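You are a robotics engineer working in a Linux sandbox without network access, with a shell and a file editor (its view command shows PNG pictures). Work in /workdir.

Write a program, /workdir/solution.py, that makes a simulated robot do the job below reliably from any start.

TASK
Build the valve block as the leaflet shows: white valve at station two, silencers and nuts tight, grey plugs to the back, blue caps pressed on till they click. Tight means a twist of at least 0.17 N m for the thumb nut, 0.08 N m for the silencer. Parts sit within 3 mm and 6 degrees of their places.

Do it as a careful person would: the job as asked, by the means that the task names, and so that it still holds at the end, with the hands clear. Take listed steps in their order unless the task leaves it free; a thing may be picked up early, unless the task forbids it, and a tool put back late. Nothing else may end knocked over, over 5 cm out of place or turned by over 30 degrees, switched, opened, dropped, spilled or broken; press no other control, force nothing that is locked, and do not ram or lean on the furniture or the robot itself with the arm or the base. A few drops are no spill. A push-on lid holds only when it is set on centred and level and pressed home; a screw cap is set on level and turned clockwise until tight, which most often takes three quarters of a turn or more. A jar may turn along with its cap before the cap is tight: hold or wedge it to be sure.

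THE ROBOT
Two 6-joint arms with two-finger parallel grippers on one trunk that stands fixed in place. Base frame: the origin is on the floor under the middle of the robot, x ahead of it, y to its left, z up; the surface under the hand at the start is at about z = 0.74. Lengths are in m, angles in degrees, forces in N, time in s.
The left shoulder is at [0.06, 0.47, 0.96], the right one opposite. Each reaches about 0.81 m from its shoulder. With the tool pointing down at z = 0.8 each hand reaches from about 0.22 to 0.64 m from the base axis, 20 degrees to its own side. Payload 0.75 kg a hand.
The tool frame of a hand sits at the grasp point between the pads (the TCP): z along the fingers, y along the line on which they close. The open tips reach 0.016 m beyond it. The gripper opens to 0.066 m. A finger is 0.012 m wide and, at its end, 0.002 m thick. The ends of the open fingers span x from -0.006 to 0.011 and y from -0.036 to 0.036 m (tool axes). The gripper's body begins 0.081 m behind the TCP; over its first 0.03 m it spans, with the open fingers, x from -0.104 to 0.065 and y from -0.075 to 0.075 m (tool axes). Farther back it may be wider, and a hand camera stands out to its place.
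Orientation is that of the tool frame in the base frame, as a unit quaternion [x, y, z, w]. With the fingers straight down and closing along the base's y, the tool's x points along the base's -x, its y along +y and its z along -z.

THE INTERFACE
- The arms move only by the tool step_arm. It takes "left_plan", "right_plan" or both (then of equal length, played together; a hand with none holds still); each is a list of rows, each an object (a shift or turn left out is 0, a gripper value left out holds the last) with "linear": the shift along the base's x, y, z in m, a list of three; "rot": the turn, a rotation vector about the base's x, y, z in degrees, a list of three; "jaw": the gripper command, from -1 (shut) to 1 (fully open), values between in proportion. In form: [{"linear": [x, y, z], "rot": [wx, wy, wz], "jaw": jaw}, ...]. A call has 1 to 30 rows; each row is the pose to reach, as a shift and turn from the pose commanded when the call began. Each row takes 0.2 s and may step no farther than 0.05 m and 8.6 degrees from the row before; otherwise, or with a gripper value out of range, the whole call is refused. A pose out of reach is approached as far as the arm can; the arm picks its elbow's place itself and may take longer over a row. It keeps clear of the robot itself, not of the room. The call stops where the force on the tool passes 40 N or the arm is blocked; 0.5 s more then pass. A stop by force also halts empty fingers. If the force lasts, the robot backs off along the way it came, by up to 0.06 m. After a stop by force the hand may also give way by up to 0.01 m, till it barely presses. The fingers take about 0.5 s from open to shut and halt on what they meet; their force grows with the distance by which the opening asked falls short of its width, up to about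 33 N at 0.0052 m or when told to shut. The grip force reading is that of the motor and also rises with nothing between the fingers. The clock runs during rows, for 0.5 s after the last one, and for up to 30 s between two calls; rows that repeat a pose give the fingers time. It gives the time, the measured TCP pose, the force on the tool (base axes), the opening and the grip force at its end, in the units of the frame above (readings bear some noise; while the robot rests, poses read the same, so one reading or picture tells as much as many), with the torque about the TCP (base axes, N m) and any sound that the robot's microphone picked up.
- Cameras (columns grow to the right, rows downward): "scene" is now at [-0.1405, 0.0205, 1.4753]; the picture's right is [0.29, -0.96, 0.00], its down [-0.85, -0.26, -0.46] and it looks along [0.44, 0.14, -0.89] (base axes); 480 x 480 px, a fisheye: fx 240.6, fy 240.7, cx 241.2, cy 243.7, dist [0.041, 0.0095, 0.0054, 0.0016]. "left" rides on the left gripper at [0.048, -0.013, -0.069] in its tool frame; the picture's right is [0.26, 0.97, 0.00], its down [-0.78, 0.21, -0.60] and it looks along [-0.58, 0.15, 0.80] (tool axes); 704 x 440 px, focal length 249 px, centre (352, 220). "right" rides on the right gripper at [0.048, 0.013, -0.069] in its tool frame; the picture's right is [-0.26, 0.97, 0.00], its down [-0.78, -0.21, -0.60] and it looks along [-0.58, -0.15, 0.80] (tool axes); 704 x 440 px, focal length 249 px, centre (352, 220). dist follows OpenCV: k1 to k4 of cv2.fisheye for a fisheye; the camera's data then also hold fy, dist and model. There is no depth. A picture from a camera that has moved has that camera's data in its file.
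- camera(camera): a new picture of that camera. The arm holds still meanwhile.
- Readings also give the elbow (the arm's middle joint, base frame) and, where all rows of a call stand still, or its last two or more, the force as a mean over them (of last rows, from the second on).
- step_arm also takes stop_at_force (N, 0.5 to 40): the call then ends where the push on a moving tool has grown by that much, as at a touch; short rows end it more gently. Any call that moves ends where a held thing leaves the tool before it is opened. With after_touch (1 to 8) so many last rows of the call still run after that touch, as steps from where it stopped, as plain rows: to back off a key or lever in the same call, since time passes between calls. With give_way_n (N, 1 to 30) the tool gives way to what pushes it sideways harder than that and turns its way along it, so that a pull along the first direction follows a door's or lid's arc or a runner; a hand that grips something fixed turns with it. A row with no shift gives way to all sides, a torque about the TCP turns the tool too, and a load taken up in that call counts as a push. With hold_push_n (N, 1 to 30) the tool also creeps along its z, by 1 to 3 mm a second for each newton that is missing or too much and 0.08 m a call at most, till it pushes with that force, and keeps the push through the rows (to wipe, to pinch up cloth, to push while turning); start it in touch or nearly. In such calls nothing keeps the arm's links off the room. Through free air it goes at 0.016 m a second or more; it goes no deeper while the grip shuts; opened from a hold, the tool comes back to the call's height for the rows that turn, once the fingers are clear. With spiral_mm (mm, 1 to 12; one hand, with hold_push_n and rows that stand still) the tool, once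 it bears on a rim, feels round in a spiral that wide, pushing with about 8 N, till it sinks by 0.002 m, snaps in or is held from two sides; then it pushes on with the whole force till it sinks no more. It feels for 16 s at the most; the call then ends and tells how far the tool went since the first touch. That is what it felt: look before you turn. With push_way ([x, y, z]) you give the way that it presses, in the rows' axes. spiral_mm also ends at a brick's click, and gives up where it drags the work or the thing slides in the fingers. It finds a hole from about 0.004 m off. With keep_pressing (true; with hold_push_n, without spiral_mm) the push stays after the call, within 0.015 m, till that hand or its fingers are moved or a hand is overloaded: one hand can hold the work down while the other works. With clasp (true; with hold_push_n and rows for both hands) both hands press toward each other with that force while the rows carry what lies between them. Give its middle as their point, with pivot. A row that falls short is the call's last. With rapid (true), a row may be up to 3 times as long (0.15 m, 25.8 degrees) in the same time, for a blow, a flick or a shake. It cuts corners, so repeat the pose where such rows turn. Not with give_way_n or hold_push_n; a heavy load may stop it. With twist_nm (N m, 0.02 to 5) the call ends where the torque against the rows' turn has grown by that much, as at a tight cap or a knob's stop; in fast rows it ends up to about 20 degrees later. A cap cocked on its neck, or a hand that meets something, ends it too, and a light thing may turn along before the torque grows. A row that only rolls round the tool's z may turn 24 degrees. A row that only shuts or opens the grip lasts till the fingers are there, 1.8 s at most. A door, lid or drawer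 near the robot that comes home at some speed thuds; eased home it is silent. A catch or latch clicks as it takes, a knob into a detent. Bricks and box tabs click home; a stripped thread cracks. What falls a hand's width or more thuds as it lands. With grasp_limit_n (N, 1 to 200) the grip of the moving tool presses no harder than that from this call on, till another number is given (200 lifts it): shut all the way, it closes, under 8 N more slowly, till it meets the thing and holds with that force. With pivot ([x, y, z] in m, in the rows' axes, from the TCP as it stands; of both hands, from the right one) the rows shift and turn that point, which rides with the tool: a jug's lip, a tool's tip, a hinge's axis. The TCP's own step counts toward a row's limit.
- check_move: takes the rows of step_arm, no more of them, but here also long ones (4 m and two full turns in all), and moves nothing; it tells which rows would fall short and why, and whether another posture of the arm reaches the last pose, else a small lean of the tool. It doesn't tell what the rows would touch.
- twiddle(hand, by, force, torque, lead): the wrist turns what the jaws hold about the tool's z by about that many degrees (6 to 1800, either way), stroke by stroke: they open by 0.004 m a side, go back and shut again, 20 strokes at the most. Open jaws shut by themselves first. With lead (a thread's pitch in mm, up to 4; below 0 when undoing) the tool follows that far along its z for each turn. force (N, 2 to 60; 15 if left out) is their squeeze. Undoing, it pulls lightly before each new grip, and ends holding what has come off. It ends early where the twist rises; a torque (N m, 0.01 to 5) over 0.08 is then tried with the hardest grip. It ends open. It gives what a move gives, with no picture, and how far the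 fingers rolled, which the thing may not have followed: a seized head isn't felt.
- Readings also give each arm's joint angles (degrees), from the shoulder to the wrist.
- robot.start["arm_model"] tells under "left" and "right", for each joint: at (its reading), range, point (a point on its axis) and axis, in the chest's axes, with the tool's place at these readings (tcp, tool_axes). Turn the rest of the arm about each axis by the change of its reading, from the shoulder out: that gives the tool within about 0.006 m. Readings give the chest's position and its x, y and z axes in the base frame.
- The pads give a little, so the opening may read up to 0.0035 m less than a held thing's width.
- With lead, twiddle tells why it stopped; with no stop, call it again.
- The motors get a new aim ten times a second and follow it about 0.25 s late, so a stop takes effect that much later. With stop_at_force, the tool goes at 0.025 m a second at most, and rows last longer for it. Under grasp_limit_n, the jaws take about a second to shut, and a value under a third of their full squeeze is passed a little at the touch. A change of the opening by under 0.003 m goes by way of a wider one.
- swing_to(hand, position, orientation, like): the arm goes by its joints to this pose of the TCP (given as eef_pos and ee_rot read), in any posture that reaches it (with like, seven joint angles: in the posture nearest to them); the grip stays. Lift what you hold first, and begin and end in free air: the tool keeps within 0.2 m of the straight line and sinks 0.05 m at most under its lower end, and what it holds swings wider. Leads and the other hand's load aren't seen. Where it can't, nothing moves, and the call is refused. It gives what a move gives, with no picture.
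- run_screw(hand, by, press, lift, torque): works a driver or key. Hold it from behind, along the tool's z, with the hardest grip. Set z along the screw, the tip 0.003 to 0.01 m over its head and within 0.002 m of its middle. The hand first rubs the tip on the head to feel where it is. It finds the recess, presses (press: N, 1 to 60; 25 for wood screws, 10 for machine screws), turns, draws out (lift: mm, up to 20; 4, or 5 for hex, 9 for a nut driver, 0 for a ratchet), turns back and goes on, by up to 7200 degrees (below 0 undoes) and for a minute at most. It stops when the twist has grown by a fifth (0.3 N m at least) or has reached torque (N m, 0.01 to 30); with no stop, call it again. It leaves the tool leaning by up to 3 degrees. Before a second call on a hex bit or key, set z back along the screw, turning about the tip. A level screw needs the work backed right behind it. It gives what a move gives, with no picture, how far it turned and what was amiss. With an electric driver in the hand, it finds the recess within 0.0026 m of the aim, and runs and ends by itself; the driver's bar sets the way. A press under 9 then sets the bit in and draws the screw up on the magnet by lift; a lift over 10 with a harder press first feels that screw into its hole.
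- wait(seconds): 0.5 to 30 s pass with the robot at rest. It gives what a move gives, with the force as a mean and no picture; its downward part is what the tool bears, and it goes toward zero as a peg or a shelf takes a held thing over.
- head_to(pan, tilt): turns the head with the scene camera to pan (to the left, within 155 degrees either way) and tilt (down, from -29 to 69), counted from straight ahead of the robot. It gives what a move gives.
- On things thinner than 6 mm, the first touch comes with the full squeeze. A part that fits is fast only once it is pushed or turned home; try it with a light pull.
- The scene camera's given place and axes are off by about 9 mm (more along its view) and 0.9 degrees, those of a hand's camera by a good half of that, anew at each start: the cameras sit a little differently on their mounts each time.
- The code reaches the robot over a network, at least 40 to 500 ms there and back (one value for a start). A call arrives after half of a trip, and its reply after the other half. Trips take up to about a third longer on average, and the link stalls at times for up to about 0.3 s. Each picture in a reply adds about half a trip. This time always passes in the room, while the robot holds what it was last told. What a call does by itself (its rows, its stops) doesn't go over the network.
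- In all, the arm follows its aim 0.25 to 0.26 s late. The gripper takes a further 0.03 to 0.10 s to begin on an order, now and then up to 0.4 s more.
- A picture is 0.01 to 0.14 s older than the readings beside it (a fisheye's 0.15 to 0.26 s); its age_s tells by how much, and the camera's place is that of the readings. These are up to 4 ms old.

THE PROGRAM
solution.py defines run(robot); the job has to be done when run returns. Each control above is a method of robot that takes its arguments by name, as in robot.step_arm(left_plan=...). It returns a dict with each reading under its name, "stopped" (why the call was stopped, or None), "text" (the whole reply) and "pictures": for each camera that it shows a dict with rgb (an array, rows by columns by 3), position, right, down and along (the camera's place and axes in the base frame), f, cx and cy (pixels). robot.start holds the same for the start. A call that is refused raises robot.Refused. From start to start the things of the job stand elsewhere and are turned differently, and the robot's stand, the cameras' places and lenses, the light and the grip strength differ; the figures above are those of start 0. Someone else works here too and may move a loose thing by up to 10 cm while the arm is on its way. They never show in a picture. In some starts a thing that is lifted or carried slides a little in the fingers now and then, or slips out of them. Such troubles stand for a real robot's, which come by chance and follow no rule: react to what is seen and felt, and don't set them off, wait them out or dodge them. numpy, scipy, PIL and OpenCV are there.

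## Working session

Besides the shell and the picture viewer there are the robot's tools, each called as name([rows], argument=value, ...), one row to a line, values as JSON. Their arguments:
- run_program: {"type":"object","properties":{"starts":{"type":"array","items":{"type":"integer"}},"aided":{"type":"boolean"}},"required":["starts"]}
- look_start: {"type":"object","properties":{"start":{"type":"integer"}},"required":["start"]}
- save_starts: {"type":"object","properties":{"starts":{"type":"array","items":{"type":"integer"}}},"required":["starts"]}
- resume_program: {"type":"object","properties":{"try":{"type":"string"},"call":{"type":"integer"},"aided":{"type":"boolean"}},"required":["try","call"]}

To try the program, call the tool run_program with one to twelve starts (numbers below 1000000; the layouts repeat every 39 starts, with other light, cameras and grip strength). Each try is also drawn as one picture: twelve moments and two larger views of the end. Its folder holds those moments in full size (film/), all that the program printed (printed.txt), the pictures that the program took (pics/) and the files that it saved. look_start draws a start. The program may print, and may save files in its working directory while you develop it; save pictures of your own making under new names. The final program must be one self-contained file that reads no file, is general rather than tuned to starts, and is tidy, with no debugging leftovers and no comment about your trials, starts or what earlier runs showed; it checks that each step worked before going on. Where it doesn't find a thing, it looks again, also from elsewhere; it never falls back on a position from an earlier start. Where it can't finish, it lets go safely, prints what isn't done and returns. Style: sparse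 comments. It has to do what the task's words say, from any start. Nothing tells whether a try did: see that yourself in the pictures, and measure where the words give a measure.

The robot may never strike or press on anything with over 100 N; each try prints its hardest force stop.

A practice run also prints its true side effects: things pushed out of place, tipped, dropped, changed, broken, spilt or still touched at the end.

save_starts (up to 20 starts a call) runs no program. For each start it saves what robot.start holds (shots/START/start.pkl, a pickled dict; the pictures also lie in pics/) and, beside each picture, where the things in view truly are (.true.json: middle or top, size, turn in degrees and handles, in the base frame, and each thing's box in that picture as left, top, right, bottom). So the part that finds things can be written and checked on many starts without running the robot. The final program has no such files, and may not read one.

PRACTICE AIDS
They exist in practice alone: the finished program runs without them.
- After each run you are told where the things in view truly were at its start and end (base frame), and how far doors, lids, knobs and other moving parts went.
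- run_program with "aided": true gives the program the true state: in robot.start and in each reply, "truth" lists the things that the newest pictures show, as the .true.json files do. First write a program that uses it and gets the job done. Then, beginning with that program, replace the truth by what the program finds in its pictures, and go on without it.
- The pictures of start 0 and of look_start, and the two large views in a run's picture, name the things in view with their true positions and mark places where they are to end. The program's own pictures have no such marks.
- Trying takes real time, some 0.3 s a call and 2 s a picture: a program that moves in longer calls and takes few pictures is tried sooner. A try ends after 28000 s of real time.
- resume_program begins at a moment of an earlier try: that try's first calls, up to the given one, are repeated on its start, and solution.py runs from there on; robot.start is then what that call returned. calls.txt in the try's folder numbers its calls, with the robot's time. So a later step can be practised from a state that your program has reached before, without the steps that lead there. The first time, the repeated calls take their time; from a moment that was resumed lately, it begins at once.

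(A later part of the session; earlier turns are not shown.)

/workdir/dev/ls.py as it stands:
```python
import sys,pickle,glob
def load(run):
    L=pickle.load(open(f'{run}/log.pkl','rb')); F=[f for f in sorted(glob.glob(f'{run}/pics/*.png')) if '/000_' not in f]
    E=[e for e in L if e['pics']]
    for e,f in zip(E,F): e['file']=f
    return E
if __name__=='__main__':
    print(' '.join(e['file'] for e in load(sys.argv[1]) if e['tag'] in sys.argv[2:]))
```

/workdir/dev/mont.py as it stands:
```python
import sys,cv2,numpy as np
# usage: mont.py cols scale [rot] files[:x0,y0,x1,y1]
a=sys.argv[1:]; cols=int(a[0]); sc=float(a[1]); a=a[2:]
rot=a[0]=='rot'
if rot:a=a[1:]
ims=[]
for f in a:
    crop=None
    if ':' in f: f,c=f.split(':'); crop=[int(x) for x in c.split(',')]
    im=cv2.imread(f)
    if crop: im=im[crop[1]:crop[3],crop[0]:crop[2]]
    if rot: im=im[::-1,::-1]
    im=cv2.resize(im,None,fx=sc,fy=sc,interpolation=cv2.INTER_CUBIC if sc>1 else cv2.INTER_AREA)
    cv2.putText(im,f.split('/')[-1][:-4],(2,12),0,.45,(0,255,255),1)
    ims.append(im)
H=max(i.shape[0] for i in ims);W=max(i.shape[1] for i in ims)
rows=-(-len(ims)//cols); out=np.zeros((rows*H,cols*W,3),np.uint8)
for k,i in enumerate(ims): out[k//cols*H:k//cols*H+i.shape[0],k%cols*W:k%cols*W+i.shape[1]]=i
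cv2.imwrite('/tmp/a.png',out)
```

View /workdir/start0/pics/000_scene.png

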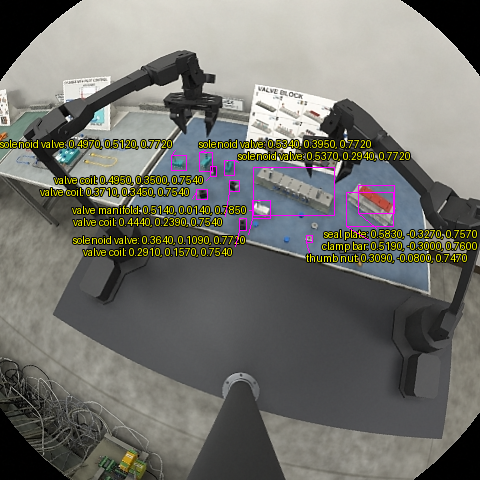

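```bash
cd /workdir && cat solution.py | tail -60; cat dev/cal4.py; ls shots/0 shots/0/pics pics; python -c "
import json
for f in ['scene','left','right']:
    print(json.load(open('shots/0/pics/000_%s.true.json'%f)))
"; cat shots/0/pics/000_scene.json
```

```text
    def play(s,qs,jaw=None,**k):
        for i in range(0,len(qs),20):
            A=forward(s.h,s.aim); rows=[]
            for q in qs[i:i+20]:
                T=forward(s.h,q); rows.append(dict(linear=((T[:3,3]-A[:3,3])/1000).tolist(),rot=turn_of(T@inv(A)).tolist()))
                if jaw is not None: rows[-1]['jaw']=jaw
            s.robot.extra=dict(h=s.h,aim=q.copy())
            s.note(s.robot.step_arm(**{s.h+'_plan':rows},**k)); s.aim=q.copy()
    def go(s,q,hold=0,**k):
        n=1
        while True:
            qs=np.linspace(s.aim,q,n+1); Ts=[forward(s.h,x) for x in qs]
            m=max(max(norm(a[:3,3]-b[:3,3])/45,norm(turn_of(inv(a)@b))/8.3) for a,b in zip(Ts,Ts[1:]))
            if m<=1: break
            n=int(np.ceil(n*m))
        s.play(list(qs[1:])+[q]*hold,**k)
SG={'left':np.array([-1,1,1,-1,1,-1]),'right':np.ones(6)}
def getq(r,h):
    q=np.array(r[h+'_joint angles'])[[0,1,3,4,5,6]]*SG[h]; T=forward(h,q); J=np.radians(jacobian(h,q)[:3]); e=np.array(r[h+'_eef_pos'])*1000-T[:3,3]
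    return q+J.T@np.linalg.solve(J@J.T+4*np.eye(3),e)
def grav(h,q):
    T,p,a=chain(h,q); ms=[(.8,(p[1]+p[2])/2,1),(.8,(p[2]+p[3])/2,2),(.8,p[4]+.45*(T[:3,3]-p[4]),4)]
    return np.array([sum(m*9.81e-3*np.cross(c-p[j],-UP)@a[j] for m,c,l in ms if j<=l) for j in range(6)])
def run(robot):
    robot=Rec(robot)
    try: main(robot)
    finally: robot.save()
def main(robot):
    np.set_printoptions(linewidth=200,suppress=True,precision=2); out=open('out.txt','w')
    A={h:Arm0(robot,h) for h in HANDS}
    A['right'].go(backward('right',tr(300,-600,1000)@DOWN)); h='left'; a=A[h]
    r=robot.swing_to(hand=h,position=[.35,.25,1.0],orientation=[0,1,0,0]); a.note(r); a.aim=backward(h,tr(350,250,1000)@DOWN); print(getq(r,h)-a.aim,r['clock'],file=out)

    q0=backward(h,tr(430,200,900)@DOWN); a.go(q0-[1,1,1,1,1,3]); a.go(q0)
    for j,st in((5,.15),(0,.03),(3,.08),(4,.08),(2,.06)):
        s=[]; b=getq(a.r,h)
        for k in range(14): a.play([a.aim+st*np.eye(6)[j]]); s.append((getq(a.r,h)-b)[j]/st)
        print(j,np.round(s,1),getq(a.r,h)-b,file=out)
    T0=forward(h,a.aim); b=getq(a.r,h); s=[]
    for k in range(14): a.play([backward(h,T0@pose(turn=np.array([.58,-.81,0])*.15*(k+1)))]); s.append((getq(a.r,h)-b)[4]/.15)
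    print('pitch',np.round(s,1),file=out)
    for mode in('band','cart','wrist'):
      rng=np.random.default_rng(0); print(mode,file=out)
      for n in range(6):
        while True:
            T=tr(rng.uniform(300,560),rng.uniform(0,400),880)@rz(rng.uniform(-60,60))@DOWN; g=backward(h,T)
            if g[2]>30 and (n%2 or g[2]<60): break
        G=grav(h,g); band=np.array([.17,.17*G[1],.55,.22,.3,.25]); sag=G*[0,.19,.13,.6,.5,0]
        robot.tag='mv'; a.go(backward(h,tr(z=30)@T)-sag); a.go(g-sag); q=getq(a.r,h); s=''
        robot.tag=mode; J=np.radians(jacobian(h,g)[:3])
        for k in range(8):
            e=g-q
            if mode=='wrist':
                C=np.diag([1,.3,.5,2,2,0])**2; e=np.where(abs(e)>.6,e,0); e=e+C@J.T@np.linalg.solve(J@C@J.T+np.diag([.01,.01,1]),J@(g-q-e))
            if mode=='cart': a.play([a.aim+.8*e])
            else:
                act=np.abs(e)*norm(J,axis=0)>.25; act[5]=abs(e[5])>.4
                u=(a.aim+sag-q)*np.sign(e); a.play([a.aim+act*np.sign(e)*np.maximum(.6*band-u,0)+.8*e])
            q=getq(a.r,h); d=rz(-g[0])[:3,:3]@(forward(h,q)-T)[:3,3]; s+='%5.1f%5.1f%5.1f|'%tuple(d)
        print(int(g[2]),s,norm(turn_of(inv(T)@forward(h,q))).round(1),file=out,flush=True)
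from fit0 import *
import man
exec(open('../src/c_kin.py').read())
D=pickle.load(open('cal1.pkl','rb'))
if 'H' not in D[0]:
    P=dict(man.P0,px=158.01,py=49.7,pz=6.05,bx=149.8,by0=-29.8,by1=29.8,bz=30.01,piny=20,pinr=2.4,pinz=39.6,sr=2.8,sz=90.6,hz=69,hr=6.8,ox=134,orr=5,cx=117,cy=20,cr=4)
    sel=[d for d in D if d['q']>.7][::3]
    for d in sel: d['img']=feat(cv2.imread(d['f'])[:,:,::-1]); d['mask']=fmask(d['mt'],66)
    P=fitdims(man.build,P,sel,(3,2,2,2),fixed=('pitch','bz')); S=man.build(**P)
    for d in D:
        d.pop('img',0);d.pop('mask',0)
        img=feat(cv2.imread(d['f'])[:,:,::-1]); mask=fmask(d['mt'],66); d['T'],d['q']=fit(img,S,d['T'],mask=mask,Rs=(4,3,2,2,2,2)); T=d['T']
        E=S.outline(inv(T)[:3,3]); Pc,uv,n,r,w,ok=match(img,T,E,2,mask); g=(np.c_[n*F,-((uv-CXY)*n).sum(1)]/Pc[:,2:])@T[:3,:3]
        J=np.c_[g,np.radians(np.cross(E[:,:3],g))]; d['H']=J.T*(w/(1+(r/.6)**2)**2)@J
    pickle.dump(D,open('cal1.pkl','wb'))
def grav(h,q):
    T,p,a=chain(h,q); ms=[(.8,(p[1]+p[2])/2,1),(.8,(p[2]+p[3])/2,2),(.8,p[4]+.45*(T[:3,3]-p[4]),4)]
    return np.array([sum(m*9.81e-3*np.cross(c-p[j],-UP)@a[j] for m,c,l in ms if j<=l) for j in range(6)])
names=['dq%d'%i for i in range(6)]+['g%d'%i for i in range(1,5)]+['bt']*3+['br']*2+['mt']*3+['mr0','mr1','mr2']+['s%d'%i for i in range(6)]*2+['lash%d'%i for i in range(6)]+['h%d'%i for i in range(6)]*2
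def model(h,q,g,l,x):
    r=np.radians(q); return pose(x[10:13],[*x[13:15],0])@forward(h,q+x[:6]+np.r_[0,x[6:10],0]*g+x[21:27]*np.sin(r)+x[27:33]*np.cos(r)+x[33:39]*l+x[39:45]*np.sin(2*r)+x[45:51]*np.cos(2*r))@pose(x[15:18],x[18:21])
from scipy.linalg import block_diag
sets=[]
for st in(5,10,28):
    for h in HANDS:
        A=[];b=[];C=[]
        for d in D:
            q=backward(h,d['read'])
            if d['st']==st and d['h']==h and d['q']>.66 and q[2]>25:
                g=grav(h,q); l=np.clip((d['aim']-q-[0,-.5,-.8,0,.3,0])/[.3,1,.7,.3,.4,.3],-1,1)*(st!=5 or h=='right' or d['tag']=='cal'); f=lambda x,d=d,q=q,g=g,l=l:twist_of(inv(d['M'])@model(h,q,g,l,x)@d['mt']@d['T'])
                A.append(f);C.append(np.linalg.inv(d['H']))
        x=np.zeros(51)
        for it in range(2):
            b=np.concatenate([f(x) for f in A]); J=np.array([np.concatenate([f(x+e*1e-3) for f in A])-b for e in np.eye(51)]).T/1e-3; b=J@x-b
            k=np.r_[:6,10:13]; x=np.zeros(51); x[k]=np.linalg.solve(J[:,k].T@J[:,k]+.1*np.eye(9),J[:,k].T@b)
        sets.append((J,b,np.array(C)))
keys=sorted(set(names),key=names.index)
def nll(v,show=False):
    s=np.exp(v); pr=np.array([s[keys.index(n)] for n in names]); t=0
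    for J,b,C in sets:
        N=C*s[-3]**2+np.diag([s[-2]]*3+[s[-1]]*3)**2; W=np.linalg.inv(np.linalg.cholesky(N)); Jw=(W@J.reshape(-1,6,51)).reshape(-1,51)*pr; bw=(W@b.reshape(-1,6,1)).ravel()
        H=Jw.T@Jw+np.eye(51); x=np.linalg.solve(H,Jw.T@bw); t+=((bw-Jw@x)**2).sum()+x@x+np.linalg.slogdet(H)[1]+np.linalg.slogdet(N)[1].sum()
        if show: print((x*pr)[:21],'\n   res',(b-J@(x*pr)).reshape(-1,6).std(0),np.sort(norm((bw-Jw@x).reshape(-1,6),axis=1))[-3:])
    return t
from scipy.optimize import minimize
r=minimize(nll,np.zeros(len(keys)+3)-.5,method='L-BFGS-B',bounds=[(-5,3)]*(len(keys)+3),options=dict(maxiter=60)); nll(r.x,True); print(dict(zip(keys+['px','ft','fr'],np.exp(r.x).round(2).tolist())))
pics:

shots/0:
pics
start.pkl

shots/0/pics:
000_left.json
000_left.png
000_left.true.json
000_right.json
000_right.png
000_right.true.json
000_scene.json
000_scene.png
000_scene.true.json
{'time_s': 0.0, 'things': [{'name': 'valve manifold', 'centre': [0.514, 0.014, 0.785], 'size': [0.316, 0.1, 0.091], 'yaw': -101.0, 'tilt': 0, 'foot_top_z': [0.74, 0.831], 'box': [253, 167, 334, 215]}, {'name': 'seal plate', 'centre': [0.583, -0.327, 0.757], 'size': [0.152, 0.056, 0.004], 'yaw': -113.0, 'tilt': 0, 'foot_top_z': [0.755, 0.759], 'box': [358, 185, 394, 213]}, {'name': 'clamp bar', 'centre': [0.519, -0.3, 0.76], 'size': [0.216, 0.016, 0.01], 'yaw': -113.0, 'tilt': 0, 'foot_top_z': [0.755, 0.765], 'box': [346, 192, 393, 226]}, {'name': 'solenoid valve', 'centre': [0.537, 0.294, 0.772], 'size': [0.022, 0.056, 0.065], 'yaw': 94.0, 'tilt': 0, 'foot_top_z': [0.74, 0.805], 'box': [224, 160, 234, 175]}, {'name': 'valve coil', 'centre': [0.495, 0.35, 0.754], 'size': [0.022, 0.037, 0.028], 'yaw': 102.0, 'tilt': 0, 'foot_top_z': [0.74, 0.768], 'box': [210, 166, 216, 176]}, {'name':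 'solenoid valve', 'centre': [0.364, 0.109, 0.772], 'size': [0.022, 0.056, 0.065], 'yaw': -13.0, 'tilt': 0, 'foot_top_z': [0.74, 0.805], 'box': [252, 200, 270, 218]}, {'name': 'valve coil', 'centre': [0.444, 0.239, 0.754], 'size': [0.022, 0.037, 0.028], 'yaw': 161.0, 'tilt': 0, 'foot_top_z': [0.74, 0.768], 'box': [229, 180, 239, 191]}, {'name': 'solenoid valve', 'centre': [0.534, 0.395, 0.772], 'size': [0.022, 0.056, 0.065], 'yaw': -98.0, 'tilt': 0, 'foot_top_z': [0.74, 0.805], 'box': [199, 152, 212, 171]}, {'name': 'valve coil', 'centre': [0.371, 0.345, 0.754], 'size': [0.022, 0.037, 0.028], 'yaw': 30.0, 'tilt': 0, 'foot_top_z': [0.74, 0.768], 'box': [196, 189, 207, 199]}, {'name': 'solenoid valve', 'centre': [0.497, 0.512, 0.772], 'size': [0.022, 0.056, 0.065], 'yaw': 0.0, 'tilt': 0, 'foot_top_z': [0.74, 0.805], 'box': [171, 155, 186, 170]}, {'name': 'valve coil', 'centre': [0.291, 0.157, 0.754], 'size': [0.022, 0.037, 0.028], 'yaw': -68.0, 'tilt': 0, 'foot_top_z': [0.74, 0.768], 'box': [239, 218, 246, 230]}, {'name': 'coil cap', 'centre': [0.33, 0.202, 0.746], 'size': [0.018, 0.018, 0.012], 'yaw': -66.0, 'tilt': 0, 'foot_top_z': [0.74, 0.752]}, {'name': 'coil cap', 'centre': [0.308, 0.113, 0.746], 'size': [0.018, 0.018, 0.012], 'yaw': 161.0, 'tilt': 0, 'foot_top_z': [0.74, 0.752]}, {'name': 'coil cap', 'centre': [0.281, -0.006, 0.746], 'size': [0.018, 0.018, 0.012], 'yaw': -160.0, 'tilt': 0, 'foot_top_z': [0.74, 0.752]}, {'name': 'coil cap', 'centre': [0.398, -0.036, 0.746], 'size': [0.018, 0.018, 0.012], 'yaw': -162.0, 'tilt': 0, 'foot_top_z': [0.74, 0.752]}, {'name': 'thumb nut', 'centre': [0.309, -0.08, 0.747], 'size': [0.024, 0.024, 0.014], 'yaw': -165.0, 'tilt': 0, 'foot_top_z': [0.74, 0.754], 'box': [306, 235, 312, 242]}]}
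{'time_s': 0.0, 'things': [{'name': 'valve manifold', 'centre': [0.514, 0.014, 0.785], 'size': [0.316, 0.1, 0.091], 'yaw': -101.0, 'tilt': 0, 'foot_top_z': [0.74, 0.831], 'box': [0, 50, 230, 153]}, {'name': 'seal plate', 'centre': [0.583, -0.327, 0.757], 'size': [0.152, 0.056, 0.004], 'yaw': -113.0, 'tilt': 0, 'foot_top_z': [0.755, 0.759]}, {'name': 'clamp bar', 'centre': [0.519, -0.3, 0.76], 'size': [0.216, 0.016, 0.01], 'yaw': -113.0, 'tilt': 0, 'foot_top_z': [0.755, 0.765]}, {'name': 'solenoid valve', 'centre': [0.537, 0.294, 0.772], 'size': [0.022, 0.056, 0.065], 'yaw': 94.0, 'tilt': 0, 'foot_top_z': [0.74, 0.805], 'box': [303, 176, 322, 214]}, {'name': 'valve coil', 'centre': [0.495, 0.35, 0.754], 'size': [0.022, 0.037, 0.028], 'yaw': 102.0, 'tilt': 0, 'foot_top_z': [0.74, 0.768], 'box': [342, 170, 356, 195]}, {'name': 'solenoid valve', 'centre': [0.364, 0.109, 0.772], 'size': [0.022, 0.056, 0.065], 'yaw': -13.0, 'tilt': 0, 'foot_top_z': [0.74, 0.805], 'box': [160, 21, 223, 67]}, {'name': 'valve coil', 'centre': [0.444, 0.239, 0.754], 'size': [0.022, 0.037, 0.028], 'yaw': 161.0, 'tilt': 0, 'foot_top_z': [0.74, 0.768], 'box': [273, 123, 303, 150]}, {'name': 'solenoid valve', 'centre': [0.534, 0.395, 0.772], 'size': [0.022, 0.056, 0.065], 'yaw': -98.0, 'tilt': 0, 'foot_top_z': [0.74, 0.805], 'box': [356, 188, 381, 229]}, {'name': 'valve coil', 'centre': [0.371, 0.345, 0.754], 'size': [0.022, 0.037, 0.028], 'yaw': 30.0, 'tilt': 0, 'foot_top_z': [0.74, 0.768], 'box': [355, 94, 383, 118]}, {'name': 'solenoid valve', 'centre': [0.497, 0.512, 0.772], 'size': [0.022, 0.056, 0.065], 'yaw': 0.0, 'tilt': 0, 'foot_top_z': [0.74, 0.805]}, {'name': 'valve coil', 'centre': [0.291, 0.157, 0.754], 'size': [0.022, 0.037, 0.028], 'yaw': -68.0, 'tilt': 0, 'foot_top_z': [0.74, 0.768], 'box':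 [228, 0, 247, 6]}, {'name': 'coil cap', 'centre': [0.33, 0.202, 0.746], 'size': [0.018, 0.018, 0.012], 'yaw': -66.0, 'tilt': 0, 'foot_top_z': [0.74, 0.752], 'box': [264, 29, 280, 47]}, {'name': 'coil cap', 'centre': [0.308, 0.113, 0.746], 'size': [0.018, 0.018, 0.012], 'yaw': 161.0, 'tilt': 0, 'foot_top_z': [0.74, 0.752]}, {'name': 'coil cap', 'centre': [0.281, -0.006, 0.746], 'size': [0.018, 0.018, 0.012], 'yaw': -160.0, 'tilt': 0, 'foot_top_z': [0.74, 0.752]}, {'name': 'coil cap', 'centre': [0.398, -0.036, 0.746], 'size': [0.018, 0.018, 0.012], 'yaw': -162.0, 'tilt': 0, 'foot_top_z': [0.74, 0.752], 'box': [68, 31, 92, 48]}, {'name': 'thumb nut', 'centre': [0.309, -0.08, 0.747], 'size': [0.024, 0.024, 0.014], 'yaw': -165.0, 'tilt': 0, 'foot_top_z': [0.74, 0.754]}]}
{'time_s': 0.0, 'things': [{'name': 'valve manifold', 'centre': [0.514, 0.014, 0.785], 'size': [0.316, 0.1, 0.091], 'yaw': -101.0, 'tilt': 0, 'foot_top_z': [0.74, 0.831], 'box': [321, 158, 554, 219]}, {'name': 'seal plate', 'centre': [0.583, -0.327, 0.757], 'size': [0.152, 0.056, 0.004], 'yaw': -113.0, 'tilt': 0, 'foot_top_z': [0.755, 0.759], 'box': [271, 251, 286, 274]}, {'name': 'clamp bar', 'centre': [0.519, -0.3, 0.76], 'size': [0.216, 0.016, 0.01], 'yaw': -113.0, 'tilt': 0, 'foot_top_z': [0.755, 0.765], 'box': [172, 215, 305, 245]}, {'name': 'solenoid valve', 'centre': [0.537, 0.294, 0.772], 'size': [0.022, 0.056, 0.065], 'yaw': 94.0, 'tilt': 0, 'foot_top_z': [0.74, 0.805], 'box': [624, 148, 692, 187]}, {'name': 'valve coil', 'centre': [0.495, 0.35, 0.754], 'size': [0.022, 0.037, 0.028], 'yaw': 102.0, 'tilt': 0, 'foot_top_z': [0.74, 0.768], 'box': [688, 126, 704, 153]}, {'name': 'solenoid valve', 'centre': [0.364, 0.109, 0.772], 'size': [0.022, 0.056, 0.065], 'yaw': -13.0, 'tilt': 0, 'foot_top_z': [0.74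, 0.805], 'box': [481, 48, 561, 75]}, {'name': 'valve coil', 'centre': [0.444, 0.239, 0.754], 'size': [0.022, 0.037, 0.028], 'yaw': 161.0, 'tilt': 0, 'foot_top_z': [0.74, 0.768], 'box': [603, 98, 660, 126]}, {'name': 'solenoid valve', 'centre': [0.534, 0.395, 0.772], 'size': [0.022, 0.056, 0.065], 'yaw': -98.0, 'tilt': 0, 'foot_top_z': [0.74, 0.805]}, {'name': 'valve coil', 'centre': [0.371, 0.345, 0.754], 'size': [0.022, 0.037, 0.028], 'yaw': 30.0, 'tilt': 0, 'foot_top_z': [0.74, 0.768]}, {'name': 'solenoid valve', 'centre': [0.497, 0.512, 0.772], 'size': [0.022, 0.056, 0.065], 'yaw': 0.0, 'tilt': 0, 'foot_top_z': [0.74, 0.805]}, {'name': 'valve coil', 'centre': [0.291, 0.157, 0.754], 'size': [0.022, 0.037, 0.028], 'yaw': -68.0, 'tilt': 0, 'foot_top_z': [0.74, 0.768]}, {'name': 'coil cap', 'centre': [0.33, 0.202, 0.746], 'size': [0.018, 0.018, 0.012], 'yaw': -66.0, 'tilt': 0, 'foot_top_z': [0.74, 0.752], 'box': [607, 0, 632, 7]}, {'name': 'coil cap', 'centre': [0.308, 0.113, 0.746], 'size': [0.018, 0.018, 0.012], 'yaw': 161.0, 'tilt': 0, 'foot_top_z': [0.74, 0.752], 'box': [513, 0, 531, 4]}, {'name': 'coil cap', 'centre': [0.281, -0.006, 0.746], 'size': [0.018, 0.018, 0.012], 'yaw': -160.0, 'tilt': 0, 'foot_top_z': [0.74, 0.752], 'box': [388, 0, 404, 6]}, {'name': 'coil cap', 'centre': [0.398, -0.036, 0.746], 'size': [0.018, 0.018, 0.012], 'yaw': -162.0, 'tilt': 0, 'foot_top_z': [0.74, 0.752], 'box': [377, 113, 392, 130]}, {'name': 'thumb nut', 'centre': [0.309, -0.08, 0.747], 'size': [0.024, 0.024, 0.014], 'yaw': -165.0, 'tilt': 0, 'foot_top_z': [0.74, 0.754], 'box': [320, 34, 343, 61]}]}
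{"position": [-0.1405, 0.0205, 1.4753], "right": [0.295, -0.9555, 0.0], "down": [-0.8479, -0.2618, -0.461], "along": [0.4405, 0.136, -0.8874], "f": 240.6, "cx": 241.2, "cy": 243.7, "fy": 240.7, "dist": [0.041, 0.0095, 0.0054, 0.0016], "model": "fisheye", "age_s": 0.25}
```

```bash
cd /workdir && ls runs/005_start5/pics | grep png | tr '\n' ' '; cd runs/005_start5/pics; python ../../../dev/mont.py 3 0.75 $(ls 0[2-4]*_left.png | tail -12)
```

```text
000_left.png 000_right.png 000_scene.png 005_scene.png 007_left.png 010_left.png 012_left.png 015_left.png 017_left.png 020_left.png 025_left.png 030_left.png 034_left.png 039_left.png 044_left.png 048_left.png 053_left.png 058_left.png 062_left.png 067_left.png 071_left.png 076_left.png 080_left.png 086_right.png 088_right.png 090_right.png 093_right.png 095_right.png 097_right.png 100_right.png 103_right.png 106_right.png 108_right.png 110_right.png 113_right.png 115_right.png 117_right.png 120_right.png 123_right.png 128_right.png 132_right.png 137_right.png 
```

View /tmp/a.png

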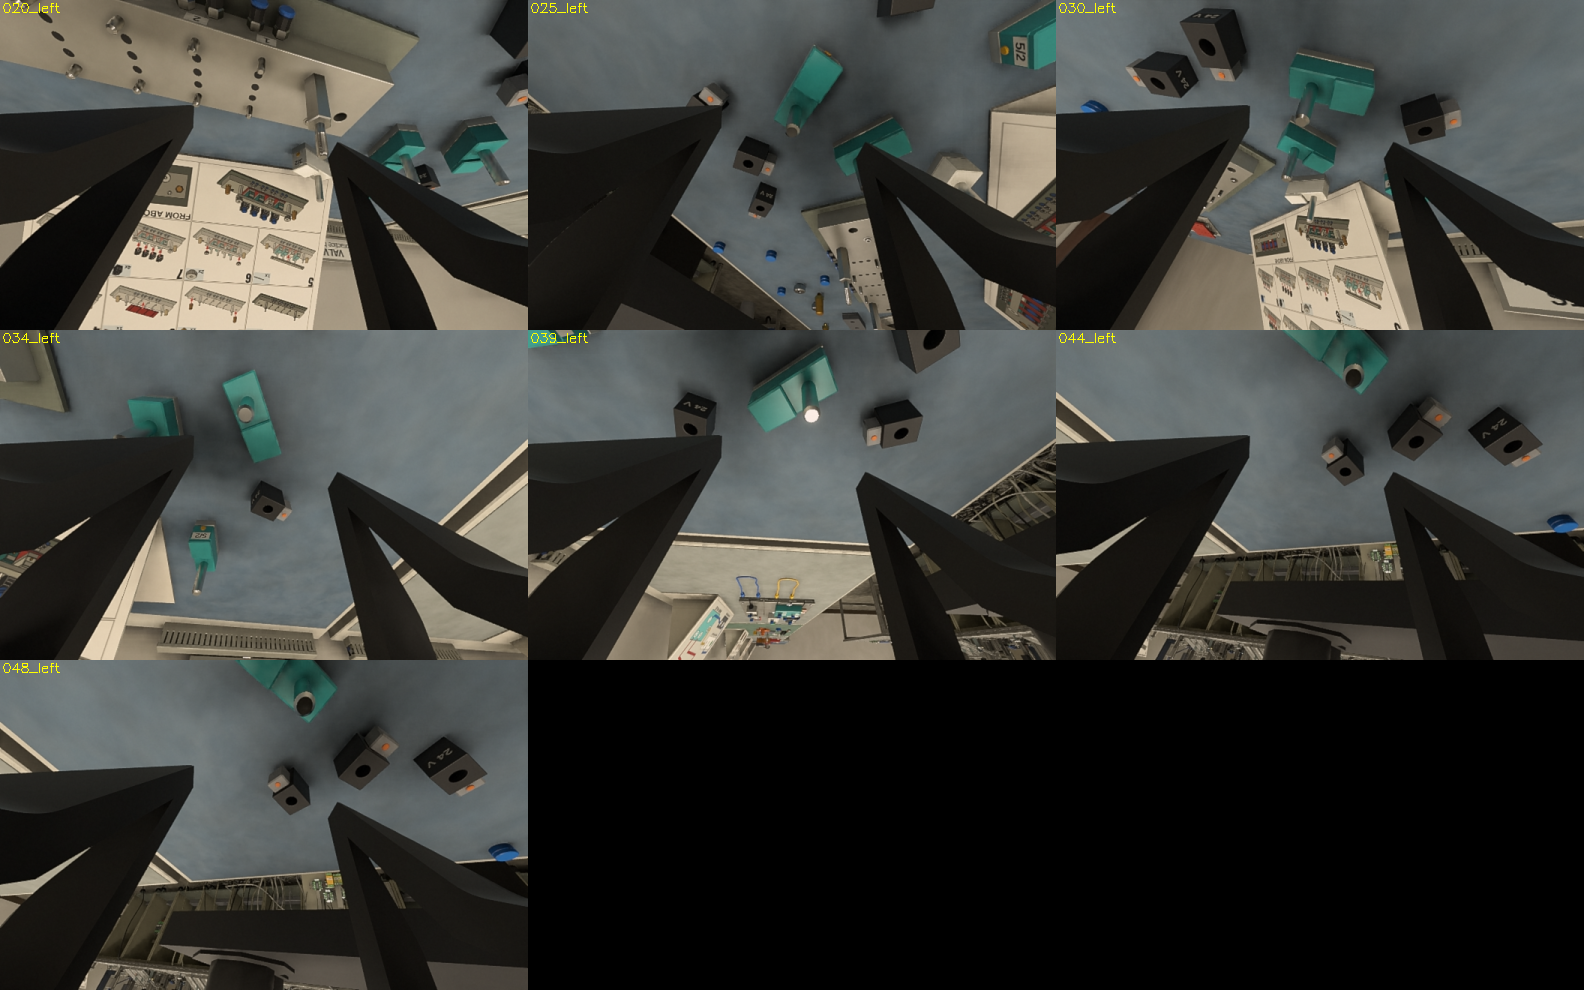

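```bash
cd /workdir/runs/005_start5/pics; python ../../../dev/mont.py 3 0.75 $(ls 1*_right.png | tail -12)
```

```text
(no output)
```

View /tmp/a.png

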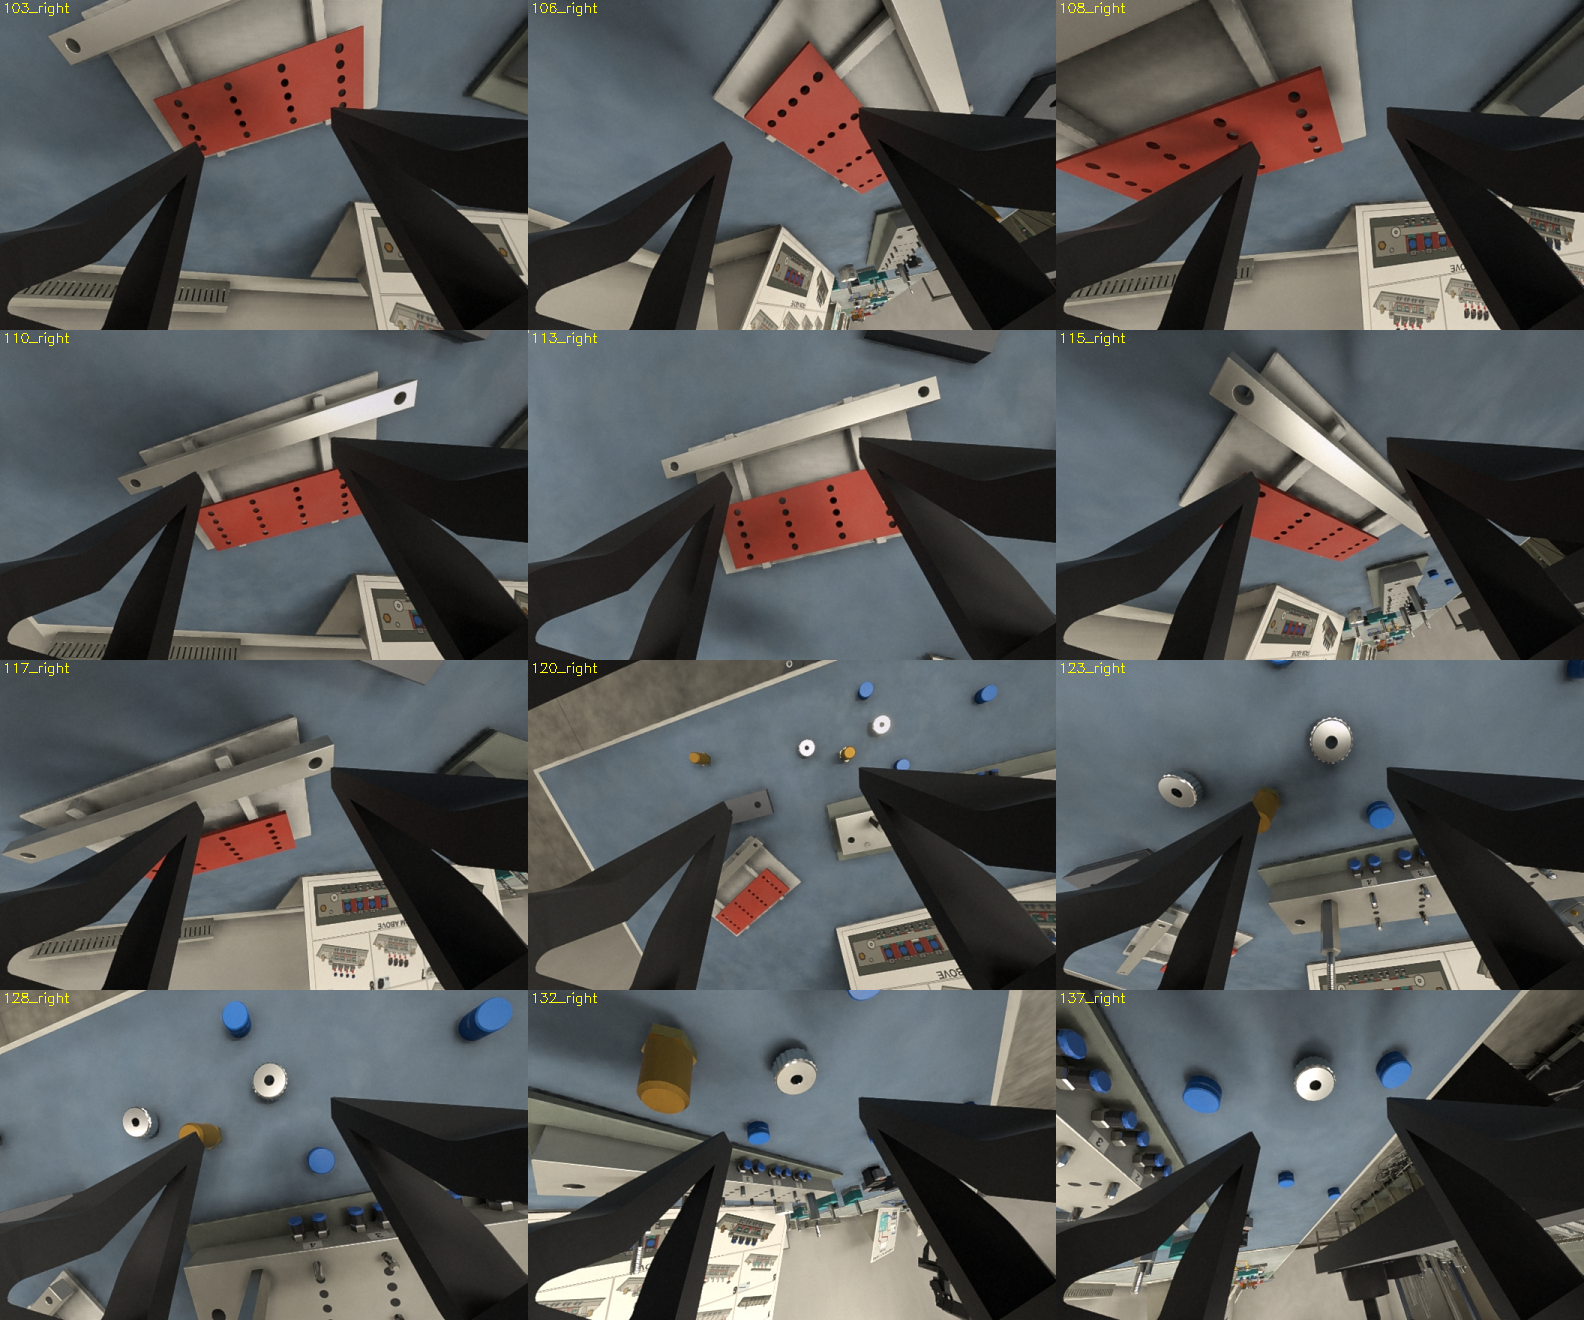

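```bash
cd /workdir/runs/005_start5/pics; python ../../../dev/mont.py 4 2.6 025_left.png:300,40,450,190 025_left.png:554,0,704,150 030_left.png:290,50,440,200 034_left.png:260,40,410,190 039_left.png:280,10,430,160 030_left.png:70,0,220,150 044_left.png:430,70,580,220 044_left.png:530,70,680,220 132_right.png:120,30,270,180 132_right.png:280,60,430,210 137_right.png:140,60,290,210 123_right.png:290,40,440,190
```

```text
(no output)
```

View /tmp/a.png

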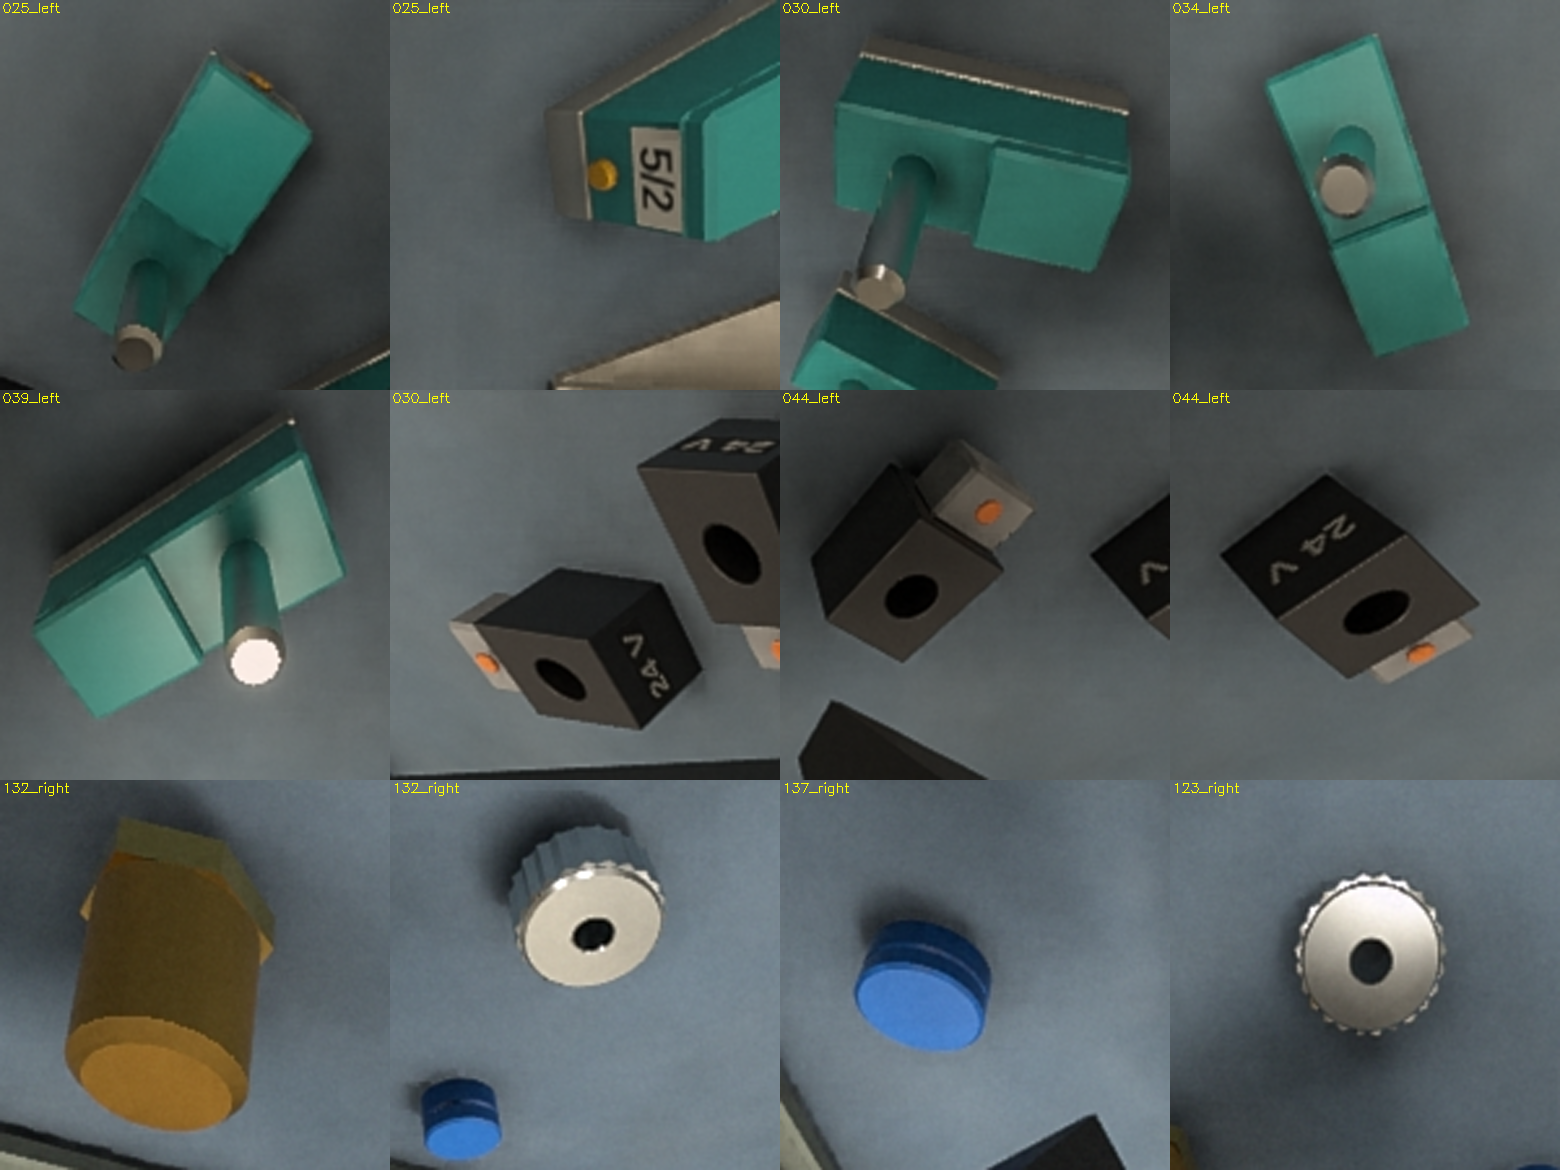

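```bash
cd /workdir/dev && cat cal1.py cal3.py; ls ../runs/005_start5 ../runs/006_start5; ls ../runs/005_start5/pics | head -20; python - <<'E'
import pickle
D=pickle.load(open('cal1.pkl','rb')); print(len(D),D[0].keys())
import collections
print(collections.Counter((d['st'],d['h'],d['f'].split('/')[2]) for d in D))
import json,glob
for st in (5,10,28):
    T={}
    for f in glob.glob(f'../shots/{st}/pics/*.true.json'):
        for t in json.load(open(f))['things']: T[(t['name'],tuple(t['centre']))]=t
    print(st,len(T))
from ls import load
for st in (5,10,28):
    E=load(f'../runs/006_start{st}'); print(collections.Counter(e['tag'] for e in E))
E
```

```text
from fit0 import *
from ls import load
import man
exec(open('../src/c_kin.py').read())
P=dict(man.P0,px=158,py=49.7,pz=6,bx=149.8,by0=-29.8,by1=29.8,bz=30,piny=20,pinr=2.4,pinz=39.6,sr=2.8,sz=90.6,hz=69,hr=6.8,ox=134,orr=5,cx=117,cy=20,cr=4)
S=man.build(**P); out=[]
for st in(5,10,28):
    s0=pickle.load(open(f'../shots/{st}/start.pkl','rb')); m=json.load(open(f'../shots/{st}/pics/000_scene.true.json'))['things'][0]; M=pose([m['centre'][0]*1000,m['centre'][1]*1000,740])@rz(m['yaw'])
    mt={h:calib(s0['pictures'][h]['rgb'],h) for h in HANDS}; mk={h:fmask(mt[h],66) for h in HANDS}
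    for e in load(f'../runs/006_start{st}'):
        h=e['h']; img=feat(cv2.imread(e['file'])[:,:,::-1]); tool=campose(e['pics'][h])@inv(MOUNT[h]); T=inv(tool@mt[h])@M
        T1,q=max((fit(img,S,t,mask=mk[h]) for t in coarse(img,S,T,mk[h],span=42,top=4)),key=lambda o:o[1])
        T1,q=fit(img,S,T1,mask=mk[h],Rs=(3,2,2))
        r=e['last']; R=np.eye(4); R[:3,:3]=Rotation.from_quat(r[h+'_ee_rot']).as_matrix(); R[:3,3]=np.array(r[h+'_eef_pos'])*1000
        out.append(dict(st=st,h=h,tag=e['tag'],tool=tool,read=R,T=T1,q=q,mt=mt[h],M=M,aim=e['aim'],f=e['file']))
pickle.dump(out,open('cal1.pkl','wb')); print(np.sort([o['q'] for o in out])[::8])
from fit0 import *
exec(open('../src/c_kin.py').read())
D=pickle.load(open('cal1.pkl','rb'))
def grav(h,q):
    T,p,a=chain(h,q); ms=[(.8,(p[1]+p[2])/2,1),(.8,(p[2]+p[3])/2,2),(.8,p[4]+.45*(T[:3,3]-p[4]),4)]
    return np.array([sum(m*9.81e-3*np.cross(c-p[j],-UP)@a[j] for m,c,l in ms if j<=l) for j in range(6)])
def model(h,q,g,x): return pose(x['bt'],[*x['br'],0])@forward(h,q+x['dq']+np.r_[0,x['g'],0]*g)@pose(x['mt'],x['mr'])
SZ=dict(dq=6,g=4,bt=3,br=2,mt=3,mr=3)
for use in(['dq'],['dq','g'],['dq','bt'],['dq','g','bt'],['dq','g','mt','mr'],['dq','g','bt','br','mt','mr']):
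  print(use)
  for st in(5,10,28):
    for h in HANDS:
        E=[d for d in D if d['st']==st and d['h']==h and d['q']>.62]; Q=[backward(h,d['read']) for d in E]
        E,Q=zip(*[(d,q) for d,q in zip(E,Q) if q[2]>22]); G=[grav(h,q) for q in Q]
        def un(v):
            x={k:np.zeros(n) for k,n in SZ.items()}; i=0
            for k in use: x[k]=v[i:i+SZ[k]]; i+=SZ[k]
            return x
        def f(v):
            x=un(v); return np.r_[np.concatenate([twist_of(inv(d['M'])@model(h,q,g,x)@d['mt']@d['T'])*[1,1,1,2,3,4] for d,q,g in zip(E,Q,G)]),v*.03]
        r=least_squares(f,np.zeros(sum(SZ[k] for k in use)),loss='soft_l1',f_scale=.7,max_nfev=25); R=r.fun[:6*len(E)].reshape(-1,6)/[1,1,1,2,3,4]
        print(st,h[0],np.median(abs(R),0)*1.5,*[un(r.x)[k] for k in use])
../runs/005_start5:
calls.txt
film
film.png
pics
printed.txt
solution.py

../runs/006_start5:
calls.txt
film
film.png
log.pkl
pics
printed.txt
solution.py
000_left.json
000_left.png
000_right.json
000_right.png
000_scene.json
000_scene.png
005_scene.json
005_scene.png
007_left.json
007_left.png
010_left.json
010_left.png
012_left.json
012_left.png
015_left.json
015_left.png
017_left.json
017_left.png
020_left.json
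020_left.png
192 dict_keys(['st', 'h', 'tag', 'tool', 'read', 'T', 'q', 'mt', 'M', 'aim', 'f', 's', 'rms', 'H'])
Counter({(5, 'left', '006_start5'): 32, (5, 'right', '006_start5'): 32, (10, 'left', '006_start10'): 32, (10, 'right', '006_start10'): 32, (28, 'left', '006_start28'): 32, (28, 'right', '006_start28'): 32})
5 16
10 16
28 16
Counter({'cal': 52, 'lash': 12})
Counter({'cal': 52, 'lash': 12})
Counter({'cal': 52, 'lash': 12})
```

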